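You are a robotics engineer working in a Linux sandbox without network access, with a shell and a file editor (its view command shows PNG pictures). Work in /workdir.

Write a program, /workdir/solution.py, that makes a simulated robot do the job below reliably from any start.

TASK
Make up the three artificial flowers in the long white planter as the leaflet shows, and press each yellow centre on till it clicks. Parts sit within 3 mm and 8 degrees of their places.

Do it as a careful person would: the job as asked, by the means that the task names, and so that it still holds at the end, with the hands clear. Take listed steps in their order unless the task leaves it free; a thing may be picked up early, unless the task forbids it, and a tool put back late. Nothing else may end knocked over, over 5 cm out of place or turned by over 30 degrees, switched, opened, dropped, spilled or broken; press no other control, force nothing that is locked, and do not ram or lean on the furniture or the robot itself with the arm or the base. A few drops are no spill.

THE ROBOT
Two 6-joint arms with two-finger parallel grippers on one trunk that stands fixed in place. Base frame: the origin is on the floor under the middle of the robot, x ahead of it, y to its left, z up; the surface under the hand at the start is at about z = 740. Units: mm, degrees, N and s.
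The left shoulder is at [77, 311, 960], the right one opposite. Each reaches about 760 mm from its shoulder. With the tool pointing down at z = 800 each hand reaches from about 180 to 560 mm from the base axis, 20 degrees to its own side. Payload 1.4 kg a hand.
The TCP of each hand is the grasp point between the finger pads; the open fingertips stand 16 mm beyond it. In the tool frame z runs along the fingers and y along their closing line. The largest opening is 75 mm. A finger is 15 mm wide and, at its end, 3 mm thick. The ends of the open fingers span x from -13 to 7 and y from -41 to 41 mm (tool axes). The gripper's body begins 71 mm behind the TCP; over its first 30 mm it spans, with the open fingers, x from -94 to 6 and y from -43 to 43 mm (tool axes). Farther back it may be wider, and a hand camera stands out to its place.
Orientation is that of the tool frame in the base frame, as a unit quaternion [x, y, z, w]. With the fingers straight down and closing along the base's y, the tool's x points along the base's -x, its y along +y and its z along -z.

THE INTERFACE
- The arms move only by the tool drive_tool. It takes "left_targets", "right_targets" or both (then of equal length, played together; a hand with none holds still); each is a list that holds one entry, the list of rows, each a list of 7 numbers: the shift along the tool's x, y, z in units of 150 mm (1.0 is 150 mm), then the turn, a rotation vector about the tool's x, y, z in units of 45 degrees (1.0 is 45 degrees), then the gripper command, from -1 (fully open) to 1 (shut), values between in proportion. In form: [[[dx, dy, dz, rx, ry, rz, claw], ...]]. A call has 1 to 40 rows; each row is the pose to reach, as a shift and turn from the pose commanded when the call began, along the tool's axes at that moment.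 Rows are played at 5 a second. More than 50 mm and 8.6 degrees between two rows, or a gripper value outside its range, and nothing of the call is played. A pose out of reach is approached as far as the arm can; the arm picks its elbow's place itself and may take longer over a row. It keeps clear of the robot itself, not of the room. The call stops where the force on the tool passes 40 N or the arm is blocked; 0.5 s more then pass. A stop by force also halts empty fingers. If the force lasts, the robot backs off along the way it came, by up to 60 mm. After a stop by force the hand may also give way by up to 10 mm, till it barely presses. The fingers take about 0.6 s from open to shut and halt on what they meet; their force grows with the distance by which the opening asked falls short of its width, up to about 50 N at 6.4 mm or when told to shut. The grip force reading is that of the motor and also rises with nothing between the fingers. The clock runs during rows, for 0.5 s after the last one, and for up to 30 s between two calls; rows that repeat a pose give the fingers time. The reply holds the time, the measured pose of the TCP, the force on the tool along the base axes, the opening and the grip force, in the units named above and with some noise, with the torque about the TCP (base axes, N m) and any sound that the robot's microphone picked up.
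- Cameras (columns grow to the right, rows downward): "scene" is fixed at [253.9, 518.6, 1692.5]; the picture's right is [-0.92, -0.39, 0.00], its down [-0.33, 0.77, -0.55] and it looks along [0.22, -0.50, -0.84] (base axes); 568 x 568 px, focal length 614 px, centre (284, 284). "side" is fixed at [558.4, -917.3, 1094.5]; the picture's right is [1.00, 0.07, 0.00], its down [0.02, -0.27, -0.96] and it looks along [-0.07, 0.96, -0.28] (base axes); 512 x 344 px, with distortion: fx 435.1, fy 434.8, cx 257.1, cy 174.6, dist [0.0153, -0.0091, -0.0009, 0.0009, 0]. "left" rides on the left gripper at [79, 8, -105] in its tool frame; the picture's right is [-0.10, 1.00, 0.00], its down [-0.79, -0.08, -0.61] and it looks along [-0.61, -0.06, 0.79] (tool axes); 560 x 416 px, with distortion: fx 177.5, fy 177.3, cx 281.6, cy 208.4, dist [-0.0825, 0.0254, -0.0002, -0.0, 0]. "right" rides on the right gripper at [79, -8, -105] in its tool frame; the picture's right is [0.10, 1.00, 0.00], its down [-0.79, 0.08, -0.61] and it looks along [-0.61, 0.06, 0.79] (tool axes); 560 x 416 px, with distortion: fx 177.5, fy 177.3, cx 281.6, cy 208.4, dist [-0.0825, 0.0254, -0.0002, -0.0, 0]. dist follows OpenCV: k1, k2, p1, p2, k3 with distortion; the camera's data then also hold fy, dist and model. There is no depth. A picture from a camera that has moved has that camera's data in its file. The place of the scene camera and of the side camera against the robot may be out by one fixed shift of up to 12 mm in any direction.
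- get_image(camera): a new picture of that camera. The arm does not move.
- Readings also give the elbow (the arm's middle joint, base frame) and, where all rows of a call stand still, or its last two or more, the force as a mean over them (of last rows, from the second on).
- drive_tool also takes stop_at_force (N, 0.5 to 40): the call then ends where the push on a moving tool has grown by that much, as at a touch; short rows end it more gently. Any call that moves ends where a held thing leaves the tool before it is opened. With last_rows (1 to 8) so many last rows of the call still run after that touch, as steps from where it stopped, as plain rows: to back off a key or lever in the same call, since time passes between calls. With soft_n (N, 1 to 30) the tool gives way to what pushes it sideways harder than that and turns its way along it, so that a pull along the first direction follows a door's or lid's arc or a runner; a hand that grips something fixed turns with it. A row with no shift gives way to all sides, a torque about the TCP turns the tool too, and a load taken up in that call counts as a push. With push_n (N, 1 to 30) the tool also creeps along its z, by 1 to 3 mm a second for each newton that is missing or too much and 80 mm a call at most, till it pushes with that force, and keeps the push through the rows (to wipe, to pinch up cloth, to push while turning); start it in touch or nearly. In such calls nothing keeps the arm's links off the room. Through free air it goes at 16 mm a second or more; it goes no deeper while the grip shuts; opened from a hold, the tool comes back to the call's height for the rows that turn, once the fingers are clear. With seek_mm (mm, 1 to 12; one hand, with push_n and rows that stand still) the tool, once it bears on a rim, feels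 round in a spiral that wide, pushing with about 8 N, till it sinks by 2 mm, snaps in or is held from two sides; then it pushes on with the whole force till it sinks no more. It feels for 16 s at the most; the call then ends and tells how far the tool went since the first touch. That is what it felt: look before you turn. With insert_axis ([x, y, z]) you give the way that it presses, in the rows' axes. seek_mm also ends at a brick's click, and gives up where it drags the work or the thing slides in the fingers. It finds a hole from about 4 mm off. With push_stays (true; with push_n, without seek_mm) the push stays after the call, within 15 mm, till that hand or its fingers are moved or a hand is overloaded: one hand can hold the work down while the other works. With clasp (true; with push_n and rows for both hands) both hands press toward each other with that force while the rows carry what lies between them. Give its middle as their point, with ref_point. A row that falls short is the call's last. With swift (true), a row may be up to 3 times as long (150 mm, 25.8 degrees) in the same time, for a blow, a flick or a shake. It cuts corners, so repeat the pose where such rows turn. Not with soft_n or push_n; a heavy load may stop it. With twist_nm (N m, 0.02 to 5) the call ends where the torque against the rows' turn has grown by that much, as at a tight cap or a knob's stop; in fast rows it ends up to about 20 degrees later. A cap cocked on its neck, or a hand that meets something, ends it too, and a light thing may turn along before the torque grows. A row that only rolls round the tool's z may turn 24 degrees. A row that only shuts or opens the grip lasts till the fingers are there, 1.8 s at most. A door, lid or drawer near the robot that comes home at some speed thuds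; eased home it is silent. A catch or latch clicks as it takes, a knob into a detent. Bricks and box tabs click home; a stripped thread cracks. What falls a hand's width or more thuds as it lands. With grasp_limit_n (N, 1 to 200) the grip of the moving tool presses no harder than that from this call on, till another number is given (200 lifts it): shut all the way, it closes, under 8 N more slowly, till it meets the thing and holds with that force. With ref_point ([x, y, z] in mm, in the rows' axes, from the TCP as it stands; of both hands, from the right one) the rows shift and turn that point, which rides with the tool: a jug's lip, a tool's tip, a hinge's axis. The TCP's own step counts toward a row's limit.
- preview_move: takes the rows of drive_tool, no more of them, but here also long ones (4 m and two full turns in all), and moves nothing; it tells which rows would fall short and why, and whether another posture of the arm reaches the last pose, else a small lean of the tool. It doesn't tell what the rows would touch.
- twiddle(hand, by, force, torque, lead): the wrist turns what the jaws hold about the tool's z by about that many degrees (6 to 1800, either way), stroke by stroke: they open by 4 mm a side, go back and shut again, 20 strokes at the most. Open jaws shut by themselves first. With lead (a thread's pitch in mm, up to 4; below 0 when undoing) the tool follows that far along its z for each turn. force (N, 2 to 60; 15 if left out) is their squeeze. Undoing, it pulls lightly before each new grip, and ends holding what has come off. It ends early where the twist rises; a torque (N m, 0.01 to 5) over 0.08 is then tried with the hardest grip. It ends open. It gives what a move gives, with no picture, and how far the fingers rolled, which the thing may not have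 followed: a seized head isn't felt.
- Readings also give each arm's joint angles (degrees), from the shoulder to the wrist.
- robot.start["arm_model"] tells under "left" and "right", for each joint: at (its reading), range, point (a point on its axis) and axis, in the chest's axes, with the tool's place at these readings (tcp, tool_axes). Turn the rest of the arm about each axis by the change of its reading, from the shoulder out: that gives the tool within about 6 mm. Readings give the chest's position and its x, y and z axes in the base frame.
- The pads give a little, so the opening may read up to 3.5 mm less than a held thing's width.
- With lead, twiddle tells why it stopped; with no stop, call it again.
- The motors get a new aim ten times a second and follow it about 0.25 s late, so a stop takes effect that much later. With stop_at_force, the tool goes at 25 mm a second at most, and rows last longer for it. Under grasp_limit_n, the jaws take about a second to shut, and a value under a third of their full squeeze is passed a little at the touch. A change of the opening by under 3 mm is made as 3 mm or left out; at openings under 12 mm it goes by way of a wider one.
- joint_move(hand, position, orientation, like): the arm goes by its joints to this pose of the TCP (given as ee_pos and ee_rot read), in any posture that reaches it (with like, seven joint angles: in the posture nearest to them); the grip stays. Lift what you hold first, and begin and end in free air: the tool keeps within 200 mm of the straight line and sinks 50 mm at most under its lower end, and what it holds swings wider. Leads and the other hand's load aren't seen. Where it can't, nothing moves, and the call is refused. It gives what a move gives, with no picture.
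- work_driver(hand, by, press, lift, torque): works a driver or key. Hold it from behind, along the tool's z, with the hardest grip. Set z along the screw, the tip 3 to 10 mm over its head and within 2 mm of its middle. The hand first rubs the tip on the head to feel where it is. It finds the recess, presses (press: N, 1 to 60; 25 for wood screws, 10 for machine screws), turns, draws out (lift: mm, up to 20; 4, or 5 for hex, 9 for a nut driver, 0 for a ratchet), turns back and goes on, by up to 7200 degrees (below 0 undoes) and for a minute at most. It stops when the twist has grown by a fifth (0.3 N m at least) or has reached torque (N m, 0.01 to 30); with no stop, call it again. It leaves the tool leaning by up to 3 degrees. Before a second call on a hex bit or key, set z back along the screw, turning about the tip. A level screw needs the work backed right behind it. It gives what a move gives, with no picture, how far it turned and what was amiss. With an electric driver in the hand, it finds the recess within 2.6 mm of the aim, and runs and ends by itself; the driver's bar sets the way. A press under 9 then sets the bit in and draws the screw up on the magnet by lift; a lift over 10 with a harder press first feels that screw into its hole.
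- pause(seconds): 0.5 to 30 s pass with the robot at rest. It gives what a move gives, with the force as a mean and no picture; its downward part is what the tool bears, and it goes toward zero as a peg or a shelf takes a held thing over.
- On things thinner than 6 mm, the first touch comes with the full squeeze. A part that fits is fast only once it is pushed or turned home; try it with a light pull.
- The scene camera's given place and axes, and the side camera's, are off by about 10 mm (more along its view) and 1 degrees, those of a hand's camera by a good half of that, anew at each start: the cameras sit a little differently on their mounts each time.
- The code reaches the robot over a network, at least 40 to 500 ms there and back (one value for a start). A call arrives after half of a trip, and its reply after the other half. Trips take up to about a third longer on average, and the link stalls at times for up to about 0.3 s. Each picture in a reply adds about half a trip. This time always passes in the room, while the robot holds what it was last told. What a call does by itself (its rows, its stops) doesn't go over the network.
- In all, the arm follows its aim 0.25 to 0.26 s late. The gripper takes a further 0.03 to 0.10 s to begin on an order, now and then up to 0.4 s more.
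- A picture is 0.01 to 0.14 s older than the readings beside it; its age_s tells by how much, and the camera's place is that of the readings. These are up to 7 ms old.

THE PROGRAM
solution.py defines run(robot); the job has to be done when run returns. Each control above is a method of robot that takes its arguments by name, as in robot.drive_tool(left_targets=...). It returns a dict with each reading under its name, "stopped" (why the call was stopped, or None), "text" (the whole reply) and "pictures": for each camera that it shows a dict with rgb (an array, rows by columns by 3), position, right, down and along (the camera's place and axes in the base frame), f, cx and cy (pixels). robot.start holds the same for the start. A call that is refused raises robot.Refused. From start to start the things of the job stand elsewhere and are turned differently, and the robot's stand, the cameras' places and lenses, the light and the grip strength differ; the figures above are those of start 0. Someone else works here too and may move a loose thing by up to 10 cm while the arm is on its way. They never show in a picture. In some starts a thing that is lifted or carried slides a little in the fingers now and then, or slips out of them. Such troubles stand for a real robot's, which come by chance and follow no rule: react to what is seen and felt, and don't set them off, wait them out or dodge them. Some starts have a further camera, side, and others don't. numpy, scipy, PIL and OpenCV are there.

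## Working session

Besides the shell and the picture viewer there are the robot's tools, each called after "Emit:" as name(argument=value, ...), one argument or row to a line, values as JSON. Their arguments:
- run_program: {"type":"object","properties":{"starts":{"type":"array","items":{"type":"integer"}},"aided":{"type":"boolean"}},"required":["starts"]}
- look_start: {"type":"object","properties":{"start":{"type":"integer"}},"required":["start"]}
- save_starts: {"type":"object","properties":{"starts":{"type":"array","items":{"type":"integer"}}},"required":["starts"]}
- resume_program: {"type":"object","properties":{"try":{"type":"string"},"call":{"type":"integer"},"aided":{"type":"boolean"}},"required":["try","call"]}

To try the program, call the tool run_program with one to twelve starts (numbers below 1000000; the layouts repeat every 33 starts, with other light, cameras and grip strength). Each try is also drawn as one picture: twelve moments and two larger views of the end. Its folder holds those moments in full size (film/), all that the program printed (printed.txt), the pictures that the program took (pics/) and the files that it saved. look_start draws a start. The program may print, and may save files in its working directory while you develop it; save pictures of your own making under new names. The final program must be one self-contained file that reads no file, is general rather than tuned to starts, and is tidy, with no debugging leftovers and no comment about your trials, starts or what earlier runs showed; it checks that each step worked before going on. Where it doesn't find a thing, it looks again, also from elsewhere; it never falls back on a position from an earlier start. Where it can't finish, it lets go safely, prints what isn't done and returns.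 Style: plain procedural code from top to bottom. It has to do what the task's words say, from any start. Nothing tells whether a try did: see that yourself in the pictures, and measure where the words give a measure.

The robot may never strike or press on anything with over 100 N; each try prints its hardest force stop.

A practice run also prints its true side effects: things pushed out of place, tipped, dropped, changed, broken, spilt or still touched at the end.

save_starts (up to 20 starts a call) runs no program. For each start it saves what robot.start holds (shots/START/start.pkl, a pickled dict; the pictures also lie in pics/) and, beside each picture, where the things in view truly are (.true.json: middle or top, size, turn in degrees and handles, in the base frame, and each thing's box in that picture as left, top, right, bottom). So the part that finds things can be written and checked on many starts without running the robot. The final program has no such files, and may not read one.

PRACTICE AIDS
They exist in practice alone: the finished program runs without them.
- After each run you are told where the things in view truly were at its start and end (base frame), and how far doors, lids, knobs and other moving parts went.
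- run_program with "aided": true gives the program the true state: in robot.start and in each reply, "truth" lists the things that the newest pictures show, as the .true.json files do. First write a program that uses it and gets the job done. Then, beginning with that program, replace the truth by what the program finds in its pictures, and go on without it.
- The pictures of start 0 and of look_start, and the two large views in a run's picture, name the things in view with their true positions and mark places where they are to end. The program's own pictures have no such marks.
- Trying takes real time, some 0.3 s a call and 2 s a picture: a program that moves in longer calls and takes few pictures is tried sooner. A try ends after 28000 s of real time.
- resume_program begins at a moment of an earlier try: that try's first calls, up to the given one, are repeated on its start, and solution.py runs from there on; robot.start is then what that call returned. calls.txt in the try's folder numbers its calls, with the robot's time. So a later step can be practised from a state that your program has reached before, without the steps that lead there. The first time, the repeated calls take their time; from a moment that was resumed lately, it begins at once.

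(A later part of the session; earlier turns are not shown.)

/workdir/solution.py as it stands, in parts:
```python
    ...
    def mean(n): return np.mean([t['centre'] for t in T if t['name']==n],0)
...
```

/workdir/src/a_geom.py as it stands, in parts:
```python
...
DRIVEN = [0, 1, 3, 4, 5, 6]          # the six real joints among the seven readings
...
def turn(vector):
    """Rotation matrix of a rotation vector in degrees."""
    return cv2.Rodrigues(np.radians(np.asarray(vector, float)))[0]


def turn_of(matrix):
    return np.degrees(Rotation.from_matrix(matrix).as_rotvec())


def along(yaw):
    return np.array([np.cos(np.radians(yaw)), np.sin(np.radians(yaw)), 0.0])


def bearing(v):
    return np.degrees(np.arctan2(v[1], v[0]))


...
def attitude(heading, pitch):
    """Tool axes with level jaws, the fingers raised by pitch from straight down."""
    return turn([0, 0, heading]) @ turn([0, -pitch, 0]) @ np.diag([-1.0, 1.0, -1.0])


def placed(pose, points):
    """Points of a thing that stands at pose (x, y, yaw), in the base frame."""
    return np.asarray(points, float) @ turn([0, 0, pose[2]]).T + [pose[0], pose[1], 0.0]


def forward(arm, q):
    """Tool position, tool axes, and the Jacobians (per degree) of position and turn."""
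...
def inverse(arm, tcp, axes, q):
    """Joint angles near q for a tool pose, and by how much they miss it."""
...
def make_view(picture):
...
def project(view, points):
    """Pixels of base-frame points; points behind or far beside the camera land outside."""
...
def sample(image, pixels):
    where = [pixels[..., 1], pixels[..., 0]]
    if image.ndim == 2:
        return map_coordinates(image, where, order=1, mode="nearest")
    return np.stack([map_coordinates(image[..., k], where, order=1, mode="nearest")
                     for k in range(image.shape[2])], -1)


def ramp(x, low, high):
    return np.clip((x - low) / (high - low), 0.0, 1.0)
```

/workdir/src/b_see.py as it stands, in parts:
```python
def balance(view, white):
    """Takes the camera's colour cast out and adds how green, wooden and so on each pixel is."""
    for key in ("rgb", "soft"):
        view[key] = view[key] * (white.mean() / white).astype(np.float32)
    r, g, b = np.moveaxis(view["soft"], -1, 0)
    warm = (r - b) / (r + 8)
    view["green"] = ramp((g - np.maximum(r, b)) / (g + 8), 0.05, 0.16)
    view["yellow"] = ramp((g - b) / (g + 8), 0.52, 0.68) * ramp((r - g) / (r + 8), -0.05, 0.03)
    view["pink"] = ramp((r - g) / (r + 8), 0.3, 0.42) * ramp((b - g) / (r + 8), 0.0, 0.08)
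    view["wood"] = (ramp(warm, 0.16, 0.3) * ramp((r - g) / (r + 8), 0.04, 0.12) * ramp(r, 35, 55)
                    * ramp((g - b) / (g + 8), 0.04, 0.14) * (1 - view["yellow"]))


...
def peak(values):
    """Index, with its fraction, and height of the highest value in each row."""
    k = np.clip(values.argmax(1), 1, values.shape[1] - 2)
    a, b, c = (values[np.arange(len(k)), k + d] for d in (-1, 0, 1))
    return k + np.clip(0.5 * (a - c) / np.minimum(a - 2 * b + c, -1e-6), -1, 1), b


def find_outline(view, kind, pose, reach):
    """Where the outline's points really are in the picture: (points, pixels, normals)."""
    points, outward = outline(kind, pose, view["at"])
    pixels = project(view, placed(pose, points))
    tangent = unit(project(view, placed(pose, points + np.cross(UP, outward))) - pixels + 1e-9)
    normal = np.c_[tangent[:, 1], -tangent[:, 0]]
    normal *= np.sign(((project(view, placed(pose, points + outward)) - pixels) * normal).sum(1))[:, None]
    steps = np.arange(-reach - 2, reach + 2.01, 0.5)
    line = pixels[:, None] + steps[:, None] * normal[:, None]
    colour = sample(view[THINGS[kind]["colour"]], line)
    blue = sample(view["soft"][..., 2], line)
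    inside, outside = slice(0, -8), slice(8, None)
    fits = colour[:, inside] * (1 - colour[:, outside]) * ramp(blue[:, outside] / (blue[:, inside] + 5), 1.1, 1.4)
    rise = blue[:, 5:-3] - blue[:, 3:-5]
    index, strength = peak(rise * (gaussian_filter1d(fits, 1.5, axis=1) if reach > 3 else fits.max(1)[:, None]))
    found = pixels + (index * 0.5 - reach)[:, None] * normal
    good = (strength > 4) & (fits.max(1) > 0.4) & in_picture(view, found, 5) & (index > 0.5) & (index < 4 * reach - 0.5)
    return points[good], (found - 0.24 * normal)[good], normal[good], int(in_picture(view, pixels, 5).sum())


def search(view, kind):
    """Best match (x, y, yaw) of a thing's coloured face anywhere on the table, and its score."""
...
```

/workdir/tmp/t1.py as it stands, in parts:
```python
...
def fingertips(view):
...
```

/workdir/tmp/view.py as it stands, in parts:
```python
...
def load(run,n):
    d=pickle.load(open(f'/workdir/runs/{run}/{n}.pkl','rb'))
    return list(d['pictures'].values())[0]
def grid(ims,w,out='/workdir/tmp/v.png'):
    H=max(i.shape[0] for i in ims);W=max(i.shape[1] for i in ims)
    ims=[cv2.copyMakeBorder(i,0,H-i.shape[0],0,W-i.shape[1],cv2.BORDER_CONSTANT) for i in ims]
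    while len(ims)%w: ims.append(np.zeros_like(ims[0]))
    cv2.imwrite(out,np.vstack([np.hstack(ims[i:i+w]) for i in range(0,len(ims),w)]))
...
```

```bash
cd /workdir/tmp; cat > t10.py <<'E'
from t2 import *
import json
out={k:[] for k in THINGS}; HS=[]
for s in range(40):
    d=pickle.load(open(f'../shots/{s}/start.pkl','rb')); v=make_view(d['pictures']['scene'])
    white=np.median(sample(v['rgb'],project(v,np.array([[x,y,740.] for x in range(300,440,10) for y in range(-150,100,10)]))),0); balance(v,white)
    for kind in THINGS:
        pose,sc=search(v,kind); y=np.r_[pose,1,1]
        try:
            for reach in(6,4,3,2):
                P,U,N,tot=find_outline(v,kind,y[:3],reach)
                y=least_squares(lambda y:((project(v,placed(y[:3],P*[y[3],y[4],1]))-U)*N).sum(1),y,loss='cauchy',f_scale=.5).x
        except Exception: continue
        if len(P)>.85*tot*(1 if kind=='planter' else .8): out[kind].append(y[3:]*THINGS[kind]['half'])
        if kind=='planter' and len(P)>.9*tot:
            g=np.stack(np.meshgrid(np.arange(-10,10.1,.5),np.arange(-10,10.1,.5),indexing='ij'),-1); H=[]
            for hx in(-70,70):
                G=np.concatenate([g+[hx,0],np.full(g.shape[:2]+(1,),797.3)],-1); val=sample(v['soft'][...,1],project(v,placed(y[:3],G)))
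                b=np.median(val); w=np.clip(b-val-.3*(b-val.min()),0,None); H.append((G*w[...,None]).sum((0,1))/w.sum())
            HS.append((H[1]-H[0])[0]/2)
for k in out: print(k,len(out[k]),np.median(out[k],0),np.std(out[k],0))
print(np.median(HS),np.std(HS),len(HS))
E
python t10.py
```

```text
planter 29 [96.55 27.04] [16.67  0.39]
stem board 16 [ 99.18 103.73] [1.65 1.39]
ring board 35 [ 84.26 104.45] [1.06 1.34]
69.79847414398107 0.905055653141123 27
```

```bash
cd /workdir; cat > src/d_move.py <<'E'


# ---------------------------------------------------------------- moving an arm

def read(arm, reply):
    """Takes an arm's readings from a reply."""
    hand = arm["hand"]
    axes = Rotation.from_quat(reply[hand + "_ee_rot"]).as_matrix()
    rough = np.array(reply[hand + "_joint angles"], float)[DRIVEN]
    arm["q"] = inverse(arm, np.array(reply[hand + "_ee_pos"], float), axes, rough)[0]
    arm["width"] = reply[hand + "_width"]
    arm["force"] = np.array(reply[hand + "_ft_force"], float)


def make_arm(robot, hand):
    model = robot.start["arm_model"][hand]
    arm = {"robot": robot, "hand": hand, "model": model, "side": 1 if hand == "left" else -1,
           "chest": np.array(robot.start["chest position"], float),
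           "tool_axes": Rotation.from_matrix(np.array(model["tool_axes"]).T).as_matrix(),
           "limits": np.array([model["range"][i] for i in DRIVEN], float), "claw": -1.0}
    read(arm, robot.start)
    arm["command"] = arm["q"].copy()
    return arm


def play(arm, commands, **options):
    """Sends joint commands as rows; steps that are too long for one row are split."""
    poses = [forward(arm, arm["command"])[:2]]
    steps = [arm["command"]]
    for command in commands:
        at, axes = forward(arm, command)[:2]
        count = int(max(np.linalg.norm(at - poses[-1][0]) / 46, np.linalg.norm(turn_of(axes @ poses[-1][1].T)) / 8)) + 1
        for q in np.linspace(steps[-1], command, count + 1)[1:]:
            steps.append(q)
            poses.append(forward(arm, q)[:2])
    for first in range(0, len(steps) - 1, 40):
        origin, frame = poses[first]
        rows = [[*map(float, (at - origin) @ frame / 150), *map(float, turn_of(frame.T @ axes) / 45), arm["claw"]]
                for at, axes in poses[first + 1:first + 41]]
        reply = arm["robot"].drive_tool(**{arm["hand"] + "_targets": [rows]}, **options)
        read(arm, reply)
        arm["command"] = steps[first + len(rows)]
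        if reply["stopped"]:
            break
    return reply


def anchor(arm, q):
    """Sets the command anew, in absolute terms."""
    at, axes = forward(arm, q)[:2]
    reply = arm["robot"].joint_move(hand=arm["hand"], position=at.tolist(),
                                    orientation=Rotation.from_matrix(axes).as_quat().tolist(),
                                    like=np.insert(q, 2, 0.0).tolist())
    read(arm, reply)
    arm["command"] = np.array(q, float)
    return reply
E
cat src/a_geom.py src/d_move.py > solution.py; cat >> solution.py <<'E'
import pickle,time
np.set_printoptions(linewidth=200,suppress=True,precision=2)
BAND=np.array([0.45,1.7,1.1,1.0,0.9,0.8])
def run(robot):
    rng=np.random.default_rng(0); L=[]
    a=make_arm(robot,'left'); print(a['limits'].T)
    q0,miss=inverse(a,np.array([530,0,960.]),attitude(-33,55),a['q']); print(q0,miss)
    t=time.time(); r=anchor(a,q0); print(r['text'][:900],time.time()-t, 'truth' in r); print(a['q']-q0)
    r=anchor(a,q0); print(r['t'],a['q']-q0)
    for d,n in((1.0,1),(1.0,3),(2.0,2),(2.0,5),(3,6)):
      for sg in(1,-1):
        E=[];t=time.time()
        for k in range(6):
            s=sg*np.array([1,1,-1,-1,1,1.]); g=q0+rng.uniform(-.3,.3,6)
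            back=g-s*(d+BAND)
            play(a,[back]*3+[g+s*BAND-s*d*(1-(i+1)/n) for i in range(n)]+[g+s*BAND]); e1=a['q']-g
            r=play(a,[a['q']]); E.append(np.r_[e1,a['q']-g]); 
        E=np.array(E); print(d,n,sg,'mean',E.mean(0),'std',E.std(0),'t',r['t'],'%.1f'%(time.time()-t))
    print(np.linalg.norm(forward(a,q0)[2],axis=0)); print(forward(a,q0)[2])
E
```

```text
(no output)
```

Emit:
run_program(
  starts=[0,14],
  aided=true,
)

```text
start 0: the program ran to its end; ended at 183 s after 122 calls; force stops 0; side effects: none; picture: runs/009_start0/film.png
truly, at the start (base frame, mm): flower planter middle [531.0, -54.0, 770.0], turned -84.0 degrees; flower stem middle [647.0, 336.0, 819.0], turned 60.0 degrees; leaf collar middle [587.0, 371.0, 772.0], turned -30.0 degrees; large petal ring middle [570.0, -323.0, 756.0], turned 93.0 degrees; small petal ring middle [489.0, -398.0, 757.0], turned 93.0 degrees; flower stem middle [612.0, 275.0, 819.0], turned 60.0 degrees; leaf collar middle [551.0, 310.0, 772.0], turned -30.0 degrees; large petal ring middle [574.0, -393.0, 756.0], turned 93.0 degrees; small petal ring middle [482.0, -258.0, 757.0], turned 93.0 degrees; flower stem middle [576.0, 215.0, 819.0], turned 60.0 degrees; leaf collar middle [516.0, 250.0, 772.0], turned -30.0 degrees; large petal ring middle [567.0, -253.0, 756.0], turned 93.0 degrees; small petal ring middle [485.0, -328.0, 757.0], turned 93.0 degrees; flower centre middle [528.0, 405.0, 770.0], turned 60.0 degrees; flower centre middle [493.0, 345.0, 770.0], turned 60.0 degrees; flower centre middle [457.0, 285.0, 770.0], turned 60.0 degrees
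truly, at the end (base frame, mm): flower planter middle [531.0, -54.0, 770.0], turned -84.0 degrees; flower stem middle [647.0, 336.0, 819.0], turned 60.0 degrees; leaf collar middle [587.0, 371.0, 772.0], turned -30.0 degrees; large petal ring middle [570.0, -323.0, 756.0], turned 93.0 degrees; small petal ring middle [489.0, -398.0, 757.0], turned 93.0 degrees; flower stem middle [612.0, 275.0, 819.0], turned 60.0 degrees; leaf collar middle [551.0, 310.0, 772.0], turned -30.0 degrees; large petal ring middle [574.0, -393.0, 756.0], turned 93.0 degrees; small petal ring middle [482.0, -258.0, 757.0], turned 93.0 degrees; flower stem middle [576.0, 215.0, 819.0], turned 60.0 degrees; leaf collar middle [516.0, 250.0, 772.0], turned -30.0 degrees; large petal ring middle [567.0, -253.0, 756.0], turned 93.0 degrees; small petal ring middle [485.0, -328.0, 757.0], turned 93.0 degrees; flower centre middle [528.0, 405.0, 770.0], turned 60.0 degrees; flower centre middle [493.0, 345.0, 770.0], turned 60.0 degrees; flower centre middle [457.0, 285.0, 770.0], turned 60.0 degrees
855, -0.126, 0.421]
left_ft_force: [-9.1, 4.5, -1.0]
left_moment: [0.11, 0.08, -0.01]
left_width: 75.0
left_grip_force: 0.0
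left_joint angles: [33.1, 26.1, 0.0, 91.7, 10.1, 88.9, -2.0]
left_elbow: [174.1, 224.8, 1197.1]
right_ee_pos: [262.0, -458.2, 974.5]
right_ee_rot: [0.006, 1.0, -0.004, -0.009]
right_ft_force: [-0.1, 0.0, -0.4]
right_moment: [-0.05, 0.01, 0.04]
right_width: 75.0
right_grip_force: 0.1
right_joint angles: [-32.3, 5.0, 0.0, 100.8, 74.8, 91.0, -31.5]
right_elbow: [96.0, -322.9, 1223.0]
chest position: [-0.0, 0.0, 959.9]
chest axes: [[1.0, -0.0001, 0.0], [0.0001, 1.0, 0.0], [0.0, 0.0, 1.0]] 1.2835702896118164 True
[ 0.72 -1.22  1.44  2.63 -0.55 -1.57]
2.4 [ 0.15 -1.2   1.25  1.3  -0.48 -0.64]
1.0 1 1 mean [0.2  0.59 0.19 0.32 0.11 0.05 0.15 0.55 0.2  0.29 0.15 0.05] std [0.07 0.25 0.39 0.11 0.04 0.07 0.12 0.28 0.5  0.26 0.1  0.1 ] t 17.5 13.6
1.0 1 -1 mean [-0.19 -0.01  0.23 -0.26 -0.23 -0.07 -0.12  0.06  0.19 -0.11 -0.25 -0.09] std [0.09 0.19 0.35 0.4  0.05 0.16 0.13 0.16 0.28 0.3  0.1  0.21] t 32.7 14.6
1.0 3 1 mean [ 0.09  0.52  0.1   0.34  0.25  0.19 -0.    0.48  0.1   0.27  0.22  0.19] std [0.04 0.13 0.32 0.21 0.05 0.13 0.05 0.12 0.32 0.16 0.1  0.09] t 50.4 14.9
1.0 3 -1 mean [-0.12  0.12  0.1  -0.19 -0.23 -0.13 -0.05  0.21 -0.02 -0.08 -0.2  -0.09] std [0.08 0.06 0.11 0.19 0.15 0.13 0.1  0.08 0.16 0.23 0.18 0.12] t 67.9 15.3
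2.0 2 1 mean [ 0.17  0.57  0.11  0.38 -0.    0.06  0.09  0.53  0.14  0.36 -0.02  0.04] std [0.09 0.13 0.2  0.13 0.15 0.1  0.11 0.15 0.26 0.14 0.2  0.13] t 84.2 15.3
2.0 2 -1 mean [-0.37 -0.07  0.25 -0.55 -0.22 -0.15 -0.36  0.03  0.13 -0.24 -0.24 -0.13] std [0.11 0.12 0.29 0.28 0.18 0.08 0.13 0.14 0.28 0.21 0.19 0.02] t 100.5 14.6
2.0 5 1 mean [0.1  0.47 0.   0.63 0.26 0.21 0.03 0.41 0.09 0.57 0.23 0.15] std [0.04 0.07 0.1  0.12 0.06 0.07 0.05 0.07 0.14 0.17 0.07 0.07] t 120.4 16.5
2.0 5 -1 mean [-0.13  0.22  0.15 -0.3  -0.2  -0.08 -0.07  0.29  0.09 -0.26 -0.12 -0.03] std [0.13 0.06 0.23 0.27 0.25 0.07 0.15 0.06 0.22 0.24 0.26 0.08] t 140.5 17.4
3 6 1 mean [ 0.04  0.57 -0.13  0.64  0.13  0.06 -0.03  0.51 -0.04  0.51  0.18  0.04] std [0.06 0.12 0.27 0.32 0.12 0.06 0.06 0.11 0.24 0.37 0.1  0.09] t 161.6 20.2
3 6 -1 mean [-0.16  0.16  0.2  -0.35 -0.16 -0.05 -0.1   0.24  0.1  -0.23 -0.1  -0.01] std [0.08 0.1  0.24 0.31 0.05 0.07 0.09 0.1  0.25 0.37 0.08 0.07] t 182.7 18.4
[9.73 9.38 8.34 4.26 2.9  0.77]
[[-5.24  0.   -3.45 -2.56  1.57 -0.42]
 [-8.2  -0.    2.2   1.63  2.44 -0.64]
 [-0.   -9.38 -7.27 -3.   -0.01 -0.  ]]

start 14: the program ran to its end; ended at 178 s after 122 calls; force stops 0; side effects: none; picture: runs/009_start14/film.png
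truly, at the start (base frame, mm): flower planter middle [544.0, -54.0, 770.0], turned -91.0 degrees; flower stem middle [661.0, 371.0, 819.0], turned 80.0 degrees; leaf collar middle [592.0, 383.0, 772.0], turned -10.0 degrees; large petal ring middle [557.0, -324.0, 756.0], turned 111.0 degrees; small petal ring middle [503.0, -421.0, 757.0], turned 111.0 degrees; flower stem middle [649.0, 302.0, 819.0], turned 80.0 degrees; leaf collar middle [580.0, 314.0, 772.0], turned -10.0 degrees; large petal ring middle [582.0, -389.0, 756.0], turned 111.0 degrees; small petal ring middle [453.0, -290.0, 757.0], turned 111.0 degrees; flower stem middle [636.0, 233.0, 819.0], turned 80.0 degrees; leaf collar middle [567.0, 245.0, 772.0], turned -10.0 degrees; large petal ring middle [532.0, -259.0, 756.0], turned 111.0 degrees; small petal ring middle [478.0, -355.0, 757.0], turned 111.0 degrees; flower centre middle [525.0, 395.0, 770.0], turned 80.0 degrees; flower centre middle [513.0, 326.0, 770.0], turned 80.0 degrees; flower centre middle [501.0, 258.0, 770.0], turned 80.0 degrees
truly, at the end (base frame, mm): flower planter middle [544.0, -54.0, 770.0], turned -91.0 degrees; flower stem middle [661.0, 371.0, 819.0], turned 80.0 degrees; leaf collar middle [592.0, 383.0, 772.0], turned -10.0 degrees; large petal ring middle [557.0, -324.0, 756.0], turned 111.0 degrees; small petal ring middle [503.0, -421.0, 757.0], turned 111.0 degrees; flower stem middle [649.0, 302.0, 819.0], turned 80.0 degrees; leaf collar middle [580.0, 314.0, 772.0], turned -10.0 degrees; large petal ring middle [582.0, -389.0, 756.0], turned 111.0 degrees; small petal ring middle [453.0, -290.0, 757.0], turned 111.0 degrees; flower stem middle [636.0, 233.0, 819.0], turned 80.0 degrees; leaf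 collar middle [567.0, 245.0, 772.0], turned -10.0 degrees; large petal ring middle [532.0, -259.0, 756.0], turned 111.0 degrees; small petal ring middle [478.0, -355.0, 757.0], turned 111.0 degrees; flower centre middle [525.0, 395.0, 770.0], turned 80.0 degrees; flower centre middle [513.0, 326.0, 770.0], turned 80.0 degrees; flower centre middle [501.0, 258.0, 770.0], turned 80.0 degrees
ft_ft_force: [-6.6, 3.6, -1.8]
left_moment: [0.16, 0.07, -0.07]
left_width: 75.0
left_grip_force: 0.0
left_joint angles: [33.2, 26.1, 0.0, 91.5, 10.3, 89.4, -2.2]
left_elbow: [173.9, 224.9, 1197.0]
right_ee_pos: [304.1, -145.0, 1026.3]
right_ee_rot: [-0.007, 1.0, 0.014, 0.015]
right_ft_force: [-0.3, 0.9, -0.3]
right_moment: [-0.02, 0.0, -0.01]
right_width: 75.0
right_grip_force: 0.1
right_joint angles: [28.1, 11.1, 0.0, 81.6, 85.1, 89.3, 27.2]
right_elbow: [121.8, -267.0, 1219.0]
chest position: [-0.0, 0.1, 960.0]
chest axes: [[1.0, -0.0001, 0.0], [0.0001, 1.0, 0.0], [0.0, 0.0, 1.0]] 1.3847591876983643 True
[ 0.84 -1.29  1.2   2.87 -0.05 -1.81]
2.4 [ 0.42 -1.25  1.08  0.83 -0.09 -0.79]
1.0 1 1 mean [ 0.11  0.27  0.22 -0.05  0.01  0.    0.03  0.22  0.17 -0.07 -0.01 -0.02] std [0.13 0.08 0.25 0.17 0.11 0.06 0.16 0.06 0.18 0.15 0.15 0.06] t 17.2 14.2
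1.0 1 -1 mean [-0.16  0.19  0.19  0.04 -0.04  0.03 -0.12  0.22  0.32 -0.03 -0.03 -0.01] std [0.11 0.18 0.16 0.22 0.18 0.17 0.15 0.16 0.13 0.24 0.22 0.19] t 32.0 14.0
1.0 3 1 mean [-0.01  0.48 -0.08  0.21  0.03 -0.04 -0.07  0.41 -0.06  0.21 -0.01 -0.05] std [0.09 0.09 0.16 0.16 0.19 0.12 0.1  0.11 0.2  0.25 0.18 0.14] t 49.0 15.0
1.0 3 -1 mean [ 0.03  0.27  0.33 -0.16  0.02 -0.05  0.11  0.32  0.39 -0.17  0.11 -0.02] std [0.06 0.06 0.18 0.26 0.11 0.09 0.09 0.07 0.17 0.28 0.14 0.1 ] t 66.0 15.3
2.0 2 1 mean [ 0.13  0.23  0.39 -0.09 -0.14 -0.06  0.05  0.17  0.35 -0.11 -0.21 -0.1 ] std [0.08 0.16 0.31 0.19 0.16 0.11 0.09 0.16 0.29 0.23 0.17 0.11] t 81.9 14.7
2.0 2 -1 mean [-0.24 -0.01  0.39 -0.15  0.04  0.16 -0.2   0.07  0.42 -0.16  0.05  0.18] std [0.11 0.17 0.29 0.28 0.16 0.06 0.11 0.13 0.24 0.32 0.15 0.09] t 97.7 14.1
2.0 5 1 mean [-0.01  0.25  0.2   0.11  0.02 -0.03 -0.07  0.18  0.19  0.04  0.03 -0.06] std [0.07 0.07 0.2  0.21 0.15 0.09 0.04 0.08 0.23 0.2  0.05 0.1 ] t 117.1 17.7
2.0 5 -1 mean [-0.02  0.1   0.46 -0.05  0.04 -0.04  0.06  0.21  0.43 -0.03  0.07  0.05] std [0.08 0.12 0.15 0.19 0.11 0.06 0.11 0.1  0.12 0.21 0.18 0.06] t 136.6 19.1
3 6 1 mean [-0.    0.35 -0.01  0.4   0.02  0.09 -0.    0.31 -0.08  0.42  0.08  0.07] std [0.08 0.17 0.28 0.24 0.16 0.19 0.04 0.13 0.21 0.26 0.07 0.14] t 157.7 19.3
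3 6 -1 mean [ 0.01  0.09  0.46 -0.01  0.08  0.12  0.09  0.19  0.42  0.07  0.16  0.12] std [0.03 0.1  0.2  0.2  0.07 0.11 0.07 0.08 0.21 0.15 0.11 0.08] t 178.4 18.8
[9.73 9.38 8.34 4.26 2.9  0.77]
[[-5.24 -0.   -3.45 -2.56  1.57 -0.42]
 [-8.2   0.    2.2   1.63  2.44 -0.64]
 [-0.   -9.38 -7.27 -2.99 -0.01  0.  ]]
```

```bash
cd /workdir; cat > src/c0_const.py <<'E'


# ---------------------------------------------------------------- the things and the robot

TABLE_Z, RIM_Z, FOAM_Z = 740.0, 801.0, 797.0
THINGS = {
    "planter": {"half": [98.0, 28.6], "rim": [102.2, 32.15], "top": FOAM_Z, "colour": "green",
                "yaw": -90, "side": (-350, 300)},
    "stem board": {"half": [100.0, 105.0], "top": 762.0, "colour": "wood", "yaw": 0, "side": (0, 650)},
    "ring board": {"half": [85.0, 105.0], "top": 748.0, "colour": "wood", "yaw": 0, "side": (-650, -30)},
}

BAND = np.array([0.45, 1.7, 1.1, 1.0, 0.9, 0.8])      # degrees by which friction lets a joint trail
SAG = np.array([0.0, 0.3, 0.15, 0.1, 0.0, 0.0])       # degrees by which a joint rests past its command

# An arm's state: what its readings miss, where its camera sits and where the things stand.
OFFSET, DRIFT, MOUNT, LEAN = slice(0, 6), slice(6, 12), slice(12, 15), slice(15, 18)
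POSE = {"planter": slice(18, 21), "stem board": slice(21, 24), "ring board": slice(24, 27)}
SPREAD = np.r_[0.1, 1.5, 1.5, 3, 2, 3, [0.35] * 6, 7, 5, 8, 0.5, 0.5, 0.5, [25, 25, 8] * 3]
E
cat > src/e_look.py <<'E'


# ---------------------------------------------------------------- knowing where things are

def tool_of(arm, q=None, state=None):
    """True position and axes of the tool at joint readings q."""
    q, state = arm["q"] if q is None else q, arm["state"] if state is None else state
    return forward(arm, q + state[OFFSET] + state[DRIFT])[:2]


def aimed(arm, view, state=None):
    """The view with the camera where the arm's state puts it."""
    state = arm["state"] if state is None else state
    tcp, axes = tool_of(arm, view["q"], state)
    return dict(view, tcp=tcp, tool=axes, at=tcp + axes @ (arm["eye"] + state[MOUNT]),
                axes=axes @ turn(state[LEAN]) @ arm["eye_axes"])


def photo(arm):
    view = make_view(arm["robot"].get_image(camera=arm["hand"])["pictures"][arm["hand"]])
    axes = view["axes"] @ arm["eye_axes"].T
    view["q"] = inverse(arm, view["at"] - axes @ arm["eye"], axes, arm["q"])[0]
    if "white" in arm:
        balance(view, arm["white"])
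    return aimed(arm, view)


def improve(prior, cov, state, misses, scale):
    """A few robust Gauss-Newton steps on an arm's state; returns it with its covariance."""
    known = np.linalg.inv(cov)
    for _ in range(3):
        miss = misses(state)
        jac = np.array([(misses(state + step) - miss) / 0.01 for step in 0.01 * np.eye(len(state))]).T
        weight = 1 / (1 + (miss / scale) ** 2) / scale ** 2
        normal = known + jac.T @ (jac * weight[:, None])
        state = state - np.linalg.solve(normal, known @ (state - prior) + jac.T @ (weight * miss))
    return state, np.linalg.inv(normal)


def loosen(cov, part, spread):
    """The covariance with one part of the state taken as unknown again."""
    cov = cov.copy()
    cov[part, :], cov[:, part] = 0.0, 0.0
    cov[part, part] = np.diag(np.square(spread))
    return cov


def fit_outline(arm, view, kind, prior, cov, reaches):
    """The arm's state fitted to a thing's outline, and the share of that outline that agrees."""
    state = prior
    for reach in reaches:
        points, found, normal, total = find_outline(aimed(arm, view, state), kind, state[POSE[kind]], reach)
        if len(points) < 25:
            return prior, cov, 0.0

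        def misses(x):
            return ((project(aimed(arm, view, x), placed(x[POSE[kind]], points)) - found) * normal).sum(1)

        state, fitted = improve(prior, cov, state, misses, max(reach / 3, 0.7))
    return state, fitted, (np.abs(misses(state)) < 0.9).sum() / total


def locate(arm, view, kind):
    """Finds a thing in a view, near its last place or else anywhere; tells whether it did."""
    prior, cov = arm["state"].copy(), loosen(arm["cov"], DRIFT, SPREAD[DRIFT])
    prior[DRIFT], part, share = 0.0, POSE[kind], 0.0
    if kind in arm["found"]:
        cov[part, part] += np.diag([4.0, 4.0, 1.0]) ** 2
        state, fitted, share = fit_outline(arm, view, kind, prior, cov, (12, 7, 4, 2))
    if share < 0.6:
        prior[part], score = search(aimed(arm, view, prior), kind)
        again = fit_outline(arm, view, kind, prior, loosen(cov, part, SPREAD[part]), (24, 16, 12, 7, 4, 2))
        if score > 0.25 and again[2] > share + 0.05:
            state, fitted, share = again
    if share < 0.42:
        return False
    arm["state"], arm["cov"] = state, fitted
    arm["found"].add(kind)
    arm["share"] = share
    return True


def find_fingertips(view):
    """Pixels of the two fingertips, which have to stand out against the bare table."""
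    soft = view["soft"]
    grey = soft.mean(2)
    cx, cy = np.round(view["c"]).astype(int)
    body = np.median(grey[-50:-5, cx - 15:cx + 15])
    bright = np.percentile(grey[cy - 90:cy, cx - 90:cx + 90], 80)
    dark = (grey < body + 0.3 * (bright - body)) & (soft.max(2) - soft.min(2) < 0.3 * grey + 3)
    dark[:cy - 60], dark[:, :cx - 110], dark[:, cx + 110:] = False, False, False
    labels = cv2.connectedComponents(cv2.morphologyEx(dark.astype(np.uint8), cv2.MORPH_OPEN, np.ones((3, 3))))[1]
    hand = labels == np.bincount(labels[-50:-5, cx - 15:cx + 15].ravel(), minlength=2)[1:].argmax() + 1
    ys, xs = np.nonzero(hand)
    tips = []
    for side in (xs < cx, xs >= cx):
        if not side.any():
            return None
        y = ys[side].min()
        x = int(xs[side][ys[side] <= y + 1].mean())
        rows, columns = np.arange(y + 2, y + 12), np.arange(x - 14, x + 15)
        patch = grey[rows][:, columns]
        weight = ramp(patch, np.percentile(patch, 75) * 0.8, np.percentile(patch, 75) * 0.55)
        middle = np.polyfit(rows, (weight * columns).sum(1) / (weight.sum(1) + 1e-6), 1)
        down = np.arange(y + 4, y - 7, -0.25)
        profile = sample(grey, np.c_[np.polyval(middle, down), down])
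        half = (profile[0] + np.median(profile[-8:])) / 2
        k = max(np.argmax(profile > half), 1)
        row = np.interp(half, profile[k - 1:k + 1], down[k - 1:k + 1])
        tips.append([np.polyval(middle, row), row])
    return np.array(tips)


def fit_mount(arm, view):
    """Tells the camera's true place on the hand from the open fingertips."""
    found = find_fingertips(view)
    if found is None:
        return False
    tips = np.array([[5.0, side * (arm["width"] + 3.5) / 2, 16.0] for side in (-1, 1)])

    def misses(x):
        seen = aimed(arm, view, x)
        return (project(seen, seen["tcp"] + tips @ seen["tool"].T) - found).ravel()

    state, cov = improve(arm["state"], arm["cov"], arm["state"], misses, 15.0)
    state, cov = improve(arm["state"], arm["cov"], state, misses, 2.0)
    state, cov = improve(arm["state"], arm["cov"], state, misses, 0.5)
    if np.abs(misses(state)).max() > 1.5 or np.abs(state[MOUNT]).max() > 30:
        return False
    arm["state"], arm["cov"] = state, cov
    return True
E
python - <<'E'
s=open('src/d_move.py').read()
s=s.replace('''    arm["command"] = arm["q"].copy()
''','''    arm["command"] = arm["q"].copy()
    view, (tcp, axes) = make_view(robot.start["pictures"][hand]), forward(arm, arm["q"])[:2]
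    arm["eye"] = (view["at"] - tcp) @ axes
    arm["eye_axes"] = Rotation.from_matrix(axes.T @ view["axes"]).as_matrix()
    arm["state"], arm["cov"], arm["found"] = np.zeros(len(SPREAD)), np.diag(SPREAD ** 2), set()
''')
open('src/d_move.py','w').write(s)
s=open('src/b_see.py').read()
s=s.replace('''* ramp((g - b) / (g + 8), 0.04, 0.14) * (1 - view["yellow"]))''','''* ramp((g - b) / (g + 8), 0.03, 0.1) * ramp((g - b) / (g + 8), 0.62, 0.52))''').replace("ramp(warm, 0.16, 0.3)","ramp(warm, 0.12, 0.22)").replace("(r + 8), 0.04, 0.12) * ramp(r, 35","(r + 8), 0.03, 0.1) * ramp(r, 35")
s=s.replace('''    index, strength = peak(rise * (gaussian_filter1d(fits, 1.5, axis=1) if reach > 3 else fits.max(1)[:, None]))
''','''    if reach > 4:
        fits *= fits[:, ::-1].cumsum(1)[:, ::-1] < 9
    index, strength = peak(rise * (gaussian_filter1d(fits, 1.5, axis=1) if reach > 3 else fits.max(1)[:, None]))
''')
open('src/b_see.py','w').write(s)
E
cd tmp; cat > lib.py <<'E'
import sys,pickle,time
for f in('a_geom','c0_const','b_see','d_move','e_look'): exec(open(f'/workdir/src/{f}.py').read())
from view import grid
np.set_printoptions(linewidth=200,suppress=True,precision=2)
class Fake:
    def __init__(s,start): s.start=start
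    def get_image(s,camera): return {'pictures':{camera:s.pic}}
E
cat > t11.py <<'E'
from lib import *
for s in(0,2,8,14,31):
    F=pickle.load(open(f'../runs/008_start{s}/D.pkl','rb')); D=F['D']; rb=Fake(pickle.load(open(f'../shots/{s}/start.pkl','rb')))
    for h in('left','right'):
        a=make_arm(rb,h); a['white']=np.median(D[h[0]+'survey0']['pic']['rgb'][20:100,200:360].reshape(-1,3),0); out=[]; t=time.time()
        for n in 'survey0 survey1 b0 b1 b2 b3 p0 p1 p2 p3 p4'.split():
            d=D[h[0]+n]; rb.pic=d['pic']; read(a,d['st']); v=photo(a)
            if n=='survey0': out.append(str(fit_mount(a,v)))
            for kind in (['planter'] if n[0]!='b' else [])+([{'l':'stem board','r':'ring board'}[h[0]]] if n[0]!='p' else []):
                ok=locate(a,v,kind); out.append('%.2f'%a['share'] if ok else 'X')
        x=a['state']; print(s,h,' '.join(out),'\n   ',x[:6],x[12:18],x[18:],'%.1f'%(time.time()-t))
E
python t11.py
```

```text
0 left True 0.96 0.99 0.98 0.98 0.88 0.62 0.86 0.76 0.90 0.90 1.00 1.00 0.96 
    [ 0.    0.67 -1.84 -1.01  0.04  1.22] [ 6.79 -1.08  0.02  0.07 -0.4   0.34] [551.76 -62.88 -85.23 581.62 301.83 -31.35   0.     0.     0.  ] 2.5
0 right True 0.99 0.78 0.83 0.85 0.74 0.68 0.72 0.64 1.00 1.00 1.00 1.00 0.98 
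    [-0.    0.81 -1.11  1.2   3.   -5.83] [ 4.75  0.12 -9.25 -0.   -0.05 -0.26] [ 538.68  -64.26  -84.6     0.      0.      0.    532.83 -338.69    2.51] 1.7
2 left False 0.99 0.82 0.68 0.69 0.79 0.95 0.48 0.79 1.00 1.00 1.00 1.00 0.97 
    [-0.    0.92 -0.55  2.62 -0.42 -1.69] [-5.97  4.07  9.25 -0.01  0.03 -0.04] [ 520.69  -48.55 -100.04  566.38  290.16   22.34    0.      0.      0.  ] 2.4
2 right True 1.00 0.81 0.85 0.76 0.61 0.74 0.67 0.64 1.00 1.00 1.00 1.00 0.98 
    [ 0.    0.35 -1.33 -1.77  1.95  0.71] [-4.78  3.65 -0.28 -0.39 -0.26 -0.15] [ 556.41  -48.34 -100.39    0.      0.      0.    530.11 -330.51    5.56] 1.7
8 left False 0.96 0.99 0.63 0.97 0.92 0.73 0.96 0.84 0.90 0.90 1.00 1.00 0.97 
    [-0.01  0.81 -0.98 -0.17 -0.95 -4.47] [-2.54  1.71  0.52  0.63 -0.6   0.1 ] [560.57 -71.25 -87.99 588.46 316.42 -22.23   0.     0.     0.  ] 1.6
8 right True 0.99 0.78 0.89 0.82 0.69 0.74 0.66 0.64 1.00 1.00 1.00 1.00 0.97 
    [ 0.    0.69 -0.98  0.15  1.38  1.23] [-4.93  0.97  8.25 -0.35 -0.1   0.24] [ 563.83  -66.8   -87.43    0.      0.      0.    525.6  -330.71    4.05] 1.5
14 left False 0.98 0.95 0.75 0.95 0.87 0.74 0.97 0.65 1.00 1.00 1.00 1.00 0.97 
    [ 0.01  0.54 -0.57  1.09  1.82  1.17] [-5.4  -3.06  2.17  0.12 -0.1   0.04] [544.82 -51.11 -90.84 587.79 316.47 -10.33   0.     0.     0.  ] 1.6
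14 right True 0.99 0.83 0.82 0.76 0.69 0.67 0.71 0.61 1.00 1.00 1.00 1.00 0.94 
    [-0.    1.22 -0.94  4.36 -0.56 -0.92] [ 5.62 -1.17 -0.59 -0.27 -0.18 -0.1 ] [ 534.99  -47.31  -90.37    0.      0.      0.    509.4  -336.39   21.1 ] 1.8
31 left False 1.00 0.86 0.89 0.95 0.94 0.93 0.77 0.84 1.00 1.00 1.00 1.00 0.98 
    [ 0.    0.34 -1.25 -3.16 -0.21 -0.09] [ 3.11  3.71 -5.43 -0.02 -0.41 -0.06] [ 578.23  -48.82 -111.35  592.39  314.17    6.29    0.      0.      0.  ] 1.5
31 right True 0.99 0.78 0.82 0.82 0.69 0.73 0.68 0.62 0.90 1.00 1.00 1.00 0.98 
    [-0.    0.03 -0.64  0.93  0.07 -2.08] [ 5.88 -3.85 -0.1  -0.2  -0.16 -0.39] [ 560.57  -38.21 -110.3     0.      0.      0.    525.3  -329.82    6.72] 1.7
```

```bash
cd /workdir; cat > src/f_glide.py <<'E'


def solve(arm, tcp, axes, q):
    """The joint readings at which the tool truly has a pose, and by how much they miss it."""
    offset = arm["state"][OFFSET] + arm["state"][DRIFT]
    q, miss = inverse(arm, np.asarray(tcp, float), axes, q + offset)
    return q - offset, miss


def follow(arm, path, **options):
    """Takes the joints through a list of readings, leading each by its friction, and lets them rest."""
    steps = np.diff([arm["q"], *path], axis=0)
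    way = np.clip(steps / 0.03, -1, 1) * (np.abs(steps).sum(0) > 0.15)
    commands = list(path + way * BAND - SAG)
    return play(arm, commands + [commands[-1], path[-1] - SAG], **options)


def line(arm, poses, speed):
    """Joint readings, a row apart, along straight lines through poses (tcp, axes)."""
    (at, now), path = tool_of(arm), [arm["q"]]
    for k, (tcp, axes) in enumerate(poses):
        twist = turn_of(axes @ now.T)
        count = int(np.ceil(max(np.linalg.norm(tcp - at), 4 * np.linalg.norm(twist), 0.1) / (speed * 0.2)))
        shares = np.arange(1, count + 1) / count
        if k == len(poses) - 1 and speed > 60:
            shares = np.r_[shares[:-1], 1 - 0.45 / count, 1 - 0.12 / count, 1]
        for share in shares:
            q, miss = solve(arm, at + share * (tcp - at), turn(share * twist) @ now, path[-1])
            path.append(q)
            if miss > 1:
                print("MISS", miss, tcp)
        at, now = np.asarray(tcp, float), axes
    return np.array(path[1:])


def glide(arm, *poses, speed=160.0, **options):
    return follow(arm, line(arm, poses, speed), **options)


def set_claw(arm, opening, **options):
    arm["claw"] = float(1 - opening / 37.5)
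    return play(arm, [arm["command"]] * 3, **options)


def radial(arm, point):
    """The heading at which the wrist stays straight."""
    return bearing(np.asarray(point)[:2] - arm["model"]["point"][0][:2])


def rest(arm):
    play(arm, [arm["q"] - SAG])


def creep(arm, goal_shift, tolerance=0.3):
    """Shifts the tool a little, level, with the wrist joints alone."""
    goal = tool_of(arm)[0] + goal_shift
    base = arm["command"].copy()
    for _ in range(10):
        miss = (goal - tool_of(arm)[0])[:2]
        step = np.linalg.solve(forward(arm, arm["q"])[2][:2, 3:5], miss)
        active = np.abs(step) * 3 > tolerance
        if not active.any():
            break
        way, target = np.zeros(6), arm["command"].copy()
        way[3:5] = active
        target[3:5] += step * active + (arm["q"] - SAG - arm["command"])[3:5] * active
        way[3] *= WP
        back = target - way * (1.2 + BAND)
        play(arm, [back] * 2 + [target + way * (BAND - 1.2 * k / 3) for k in (2, 1, 0, 0)] + [target])
    return _
WP = 1
E
cat > src/x_dev.py <<'E'

import pickle, time
np.set_printoptions(linewidth=200, suppress=True, precision=1)
DATA = {}
def truth(reply, name, near=None):
    T = [t for t in reply.get("truth", []) if name in t["name"]]
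    if near is not None and T:
        T = [min(T, key=lambda t: np.linalg.norm(np.array(t["centre"])[:len(near)] - near))]
    return [(t["centre"], t["yaw"], t["tilt"]) for t in T]
def keep(name, arm, view=None):
    view = photo(arm) if view is None else view
    slim = {k: view[k] for k in ("f", "c", "dist", "at", "axes", "q", "tcp", "tool")}
    slim["rgb"] = np.clip(view["rgb"], 0, 255).astype("u1")
    slim["state"] = arm["state"].copy(); slim["width"] = arm["width"]; slim["hand"] = arm["hand"]
    pickle.dump(slim, open(name + ".pkl", "wb"))
    return view
class Counted:
    def __init__(s, robot, n=0): s.r = robot; s.n = n; s.start = robot.start; s.last = robot.start; s.Refused = robot.Refused
    def __getattr__(s, name):
        def call(**kw):
            s.n += 1; s.last = getattr(s.r, name)(**kw); return s.last
        return call
def checkpoint(name, rb, *arms):
    pickle.dump((rb.n, [{k: v for k, v in a.items() if k != "robot"} for a in arms]), open(f"ck_{name}.pkl", "wb"))
    print("CHECKPOINT", name, "call", rb.n, "t", rb.last.get("t"))
def camera_pose(arm, eye, heading, pitch):
    axes = attitude(heading, pitch)
    return np.asarray(eye, float) - axes @ (arm["eye"] + arm["state"][MOUNT]), axes
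def spot(arm, kind, point):
    return placed(arm["state"][POSE[kind]], point)
def prepare(arm):
    s = arm["side"]
    anchor(arm, solve(arm, [340, s * 300, 990], attitude(0, 10), arm["q"])[0])
    glide(arm, (np.array([310, s * 140, 900.]), attitude(-s * 35, 0)))
    view = photo(arm)
    arm["white"] = np.median(view["rgb"][100:180, 240:320].reshape(-1, 3), 0); balance(view, arm["white"])
    print("mount", fit_mount(arm, view), arm["state"][12:18]); keep(arm["hand"] + "_mount", arm, view)
    glide(arm, (np.array([400, s * 280, 990.]), attitude(-s * 10, 20)))
    view = photo(arm)
    print([locate(arm, view, k) for k in ("planter", "stem board" if s > 0 else "ring board")], arm["state"][:6], arm["state"][18:])
E
cat > mk.sh <<'E'
#!/bin/bash
cd /workdir; cat src/a_geom.py src/c0_const.py src/b_see.py src/d_move.py src/e_look.py src/f_glide.py src/x_dev.py > solution.py; cat >> solution.py
E
chmod +x mk.sh; sed -i '1s/^/\n\n/' src/b_see.py; ./mk.sh <<'E'
def run(robot):
    rb=Counted(robot); L=make_arm(rb,'left'); R=make_arm(rb,'right'); print(L['limits'].T)
    prepare(R); prepare(L); checkpoint('a',rb,L,R)
    # stem
    p=spot(L,'stem board',[60,-70,848]); h=radial(L,p); A=attitude(h,55); L['claw']=0.0
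    glide(L,(p-55*along(h)+[0,0,70],A),(p-55*along(h)+[0,0,25],A))
    v=keep('s_hover',L); print(locate(L,v,'stem board'),L['share']); keep('s_hover',L,aimed(L,v)); p=spot(L,'stem board',[60,-70,848])
    glide(L,(p,A),speed=50); print('at',tool_of(L)[0]-p, turn_of(tool_of(L)[1]@A.T))
    v=photo(L); print(locate(L,v,'stem board'),L['share']); keep('s_at',L,aimed(L,v)); p=spot(L,'stem board',[60,-70,848]); print('at',tool_of(L)[0]-p, turn_of(tool_of(L)[1]@A.T))
    print(truth(rb.last,'stem',p)); r=set_claw(L,0); print(L['width'],r['left_grip_force'],truth(r,'stem',p),tool_of(L)[0]-p); keep('s_shut',L)
    p=tool_of(L)[0]
    r=glide(L,(p+[0,0,30],A),speed=40); print(L['width'],truth(r,'stem',p))
    hole=spot(L,'planter',[70,0,FOAM_Z]); h=radial(L,hole); B=attitude(h,55)
    r=glide(L,(p+[0,0,130],A),(hole+[0,0,104+65],B)); print(L['width'],truth(r,'stem',hole))
    for k,(hd,pt,dz,dist) in enumerate(((10,45,130,210),(20,60,110,210))):
        hr=spot(R,'planter',[70,0,FOAM_Z]); glide(R,camera_pose(R,hr-dist*along(h+85)+[0,0,dz],hd,pt)); v=photo(R); print(locate(R,v,'planter'),R['share']); keep(f's_w{k}',R,aimed(R,v))
    v=photo(L); print(locate(L,v,'planter'),L['share']); keep('s_high',L,aimed(L,v)); hole=spot(L,'planter',[70,0,FOAM_Z])
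    r=glide(L,(hole+[0,0,104+10],B),speed=50); v=photo(L); print(locate(L,v,'planter'),L['share']); keep('s_low',L,aimed(L,v)); hole=spot(L,'planter',[70,0,FOAM_Z]); print(tool_of(L)[0]-hole,truth(r,'stem',hole),truth(rb.last,'planter'))
    v=photo(R); print(locate(R,v,'planter'),R['share']); keep('s_wlow',R,aimed(R,v))
    checkpoint('b',rb,L,R)
E
```

```text
(no output)
```

Emit:
run_program(
  starts=[0],
  aided=true,
)

```text
start 0: the program ran to its end; ended at 41 s after 26 calls; force stops 0; side effects: none; picture: runs/010_start0/film.png
truly, at the start (base frame, mm): flower planter middle [531.0, -54.0, 770.0], turned -84.0 degrees; flower stem middle [647.0, 336.0, 819.0], turned 60.0 degrees; leaf collar middle [587.0, 371.0, 772.0], turned -30.0 degrees; large petal ring middle [570.0, -323.0, 756.0], turned 93.0 degrees; small petal ring middle [489.0, -398.0, 757.0], turned 93.0 degrees; flower stem middle [612.0, 275.0, 819.0], turned 60.0 degrees; leaf collar middle [551.0, 310.0, 772.0], turned -30.0 degrees; large petal ring middle [574.0, -393.0, 756.0], turned 93.0 degrees; small petal ring middle [482.0, -258.0, 757.0], turned 93.0 degrees; flower stem middle [576.0, 215.0, 819.0], turned 60.0 degrees; leaf collar middle [516.0, 250.0, 772.0], turned -30.0 degrees; large petal ring middle [567.0, -253.0, 756.0], turned 93.0 degrees; small petal ring middle [485.0, -328.0, 757.0], turned 93.0 degrees; flower centre middle [528.0, 405.0, 770.0], turned 60.0 degrees; flower centre middle [493.0, 345.0, 770.0], turned 60.0 degrees; flower centre middle [457.0, 285.0, 770.0], turned 60.0 degrees
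truly, at the end (base frame, mm): flower planter middle [531.0, -54.0, 770.0], turned -84.0 degrees; flower stem middle [647.0, 336.0, 819.0], turned 60.0 degrees; leaf collar middle [587.0, 371.0, 772.0], turned -30.0 degrees; large petal ring middle [570.0, -323.0, 756.0], turned 93.0 degrees; small petal ring middle [489.0, -398.0, 757.0], turned 93.0 degrees; flower stem middle [612.0, 275.0, 819.0], turned 60.0 degrees; leaf collar middle [551.0, 310.0, 772.0], turned -30.0 degrees; large petal ring middle [574.0, -393.0, 756.0], turned 93.0 degrees; small petal ring middle [482.0, -258.0, 757.0], turned 93.0 degrees; flower stem middle [576.0, 215.0, 819.0], turned 60.0 degrees; leaf collar middle [516.0, 250.0, 772.0], turned -30.0 degrees; large petal ring middle [567.0, -253.0, 756.0], turned 93.0 degrees; small petal ring middle [485.0, -328.0, 757.0], turned 93.0 degrees; flower centre middle [528.0, 405.0, 770.0], turned 60.0 degrees; flower centre middle [493.0, 345.0, 770.0], turned 60.0 degrees; flower centre middle [457.0, 285.0, 770.0], turned 60.0 degrees
[[-148.  -88.    2.  -88.    2. -118.]
 [ 173.  118.  175.   88.  178.  118.]]
mount True [ 4.5  0.4 -9.   0.1  0.  -0.1]
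[True, True] [ 0.   0.1 -0.6  0.7  3.5 -4. ] [ 558.1  -68.9  -86.1    0.     0.     0.   530.9 -344.4    0.6]
mount True [ 7.7 -2.4 -3.6 -0.1  0.1  0.2]
[True, True] [ -0.    1.6   2.5 -10.1  -2.9  -0.4] [558.7 -76.1 -87.5 609.7 264.   55.9   0.    0.    0. ]
CHECKPOINT a call 10 t None
False 0.8041237113402062
at [ 0.7 -1.1  3.3] [ 0.1 -0.5 -0.3]
False 0.8041237113402062
at [ 0.7 -1.1  3.3] [ 0.1 -0.5 -0.3]
[([647.0, 336.0, 819.0], 60.0, 0)]
0.0 38.9 [([647.0, 336.0, 819.0], 60.0, 0)] [ 0.9 -0.9  3.4]
0.0 [([647.0, 336.0, 819.0], 60.0, 0)]
0.0 [([576.0, 215.0, 819.0], 60.0, 0)]
True 1.0
True 0.9912280701754386
False 0.8041237113402062
True 0.8723404255319149
[ -1.8   6.3 125.4] [([576.0, 215.0, 819.0], 60.0, 0)] [([531.0, -54.0, 770.0], -84.0, 0)]
True 0.9912280701754386
CHECKPOINT b call 26 t None
```

```bash
cd /workdir; ls runs/010_start0 runs/010_start0/pics; cat runs/010_start0/calls.txt | head -30; cat > tmp/pv.py <<'E'
import sys,glob,cv2; from view import grid
run=glob.glob(f'/workdir/runs/{sys.argv[1]}*')[0]; F=sorted(glob.glob(run+'/pics/*.png'))
sel=[f for n in sys.argv[3:] for f in F if int(f.split('/')[-1][:3].split('_')[0])==int(n)] if len(sys.argv)>3 else F
ims=[]
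for f in sel:
    im=cv2.imread(f); im=im[::-1,::-1].copy() if ('left' in f or 'right' in f) else im
    cv2.putText(im,f.split('/')[-1],(5,15),0,.5,(0,255,255),1); ims.append(im)
grid(ims,int(sys.argv[2]))
E
cd tmp; python pv.py 010 4
```

```text
runs/010_start0:
calls.txt
ck_a.pkl
ck_b.pkl
film
film.png
left_mount.pkl
pics
printed.txt
right_mount.pkl
s_at.pkl
s_high.pkl
s_hover.pkl
s_low.pkl
s_shut.pkl
s_w0.pkl
s_w1.pkl
s_wlow.pkl
solution.py

runs/010_start0/pics:
000_left.json
000_left.png
000_right.json
000_right.png
000_scene.json
000_scene.png
000_side.json
000_side.png
003_right.json
003_right.png
006_right.json
006_right.png
009_left.json
009_left.png
012_left.json
012_left.png
014_left.json
014_left.png
017_left.json
017_left.png
019_left.json
019_left.png
024_right.json
024_right.png
027_right.json
027_right.png
028_left.json
028_left.png
030_left.json
030_left.png
031_right.json
031_right.png
1 1.2 s joint_move
2 4.1 s drive_tool
3 4.3 s get_image
4 7.2 s drive_tool
5 7.3 s get_image
6 9.1 s joint_move
7 12.0 s drive_tool
8 12.2 s get_image
9 15.0 s drive_tool
10 15.1 s get_image
11 19.2 s drive_tool
12 19.4 s get_image
13 22.2 s drive_tool
14 22.4 s get_image
15 24.1 s drive_tool
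16 24.2 s get_image
17 26.2 s drive_tool
18 31.7 s drive_tool
19 34.4 s drive_tool
20 34.5 s get_image
21 36.8 s drive_tool
22 36.9 s get_image
23 37.3 s get_image
24 40.4 s drive_tool
25 40.5 s get_image
26 40.9 s get_image
```

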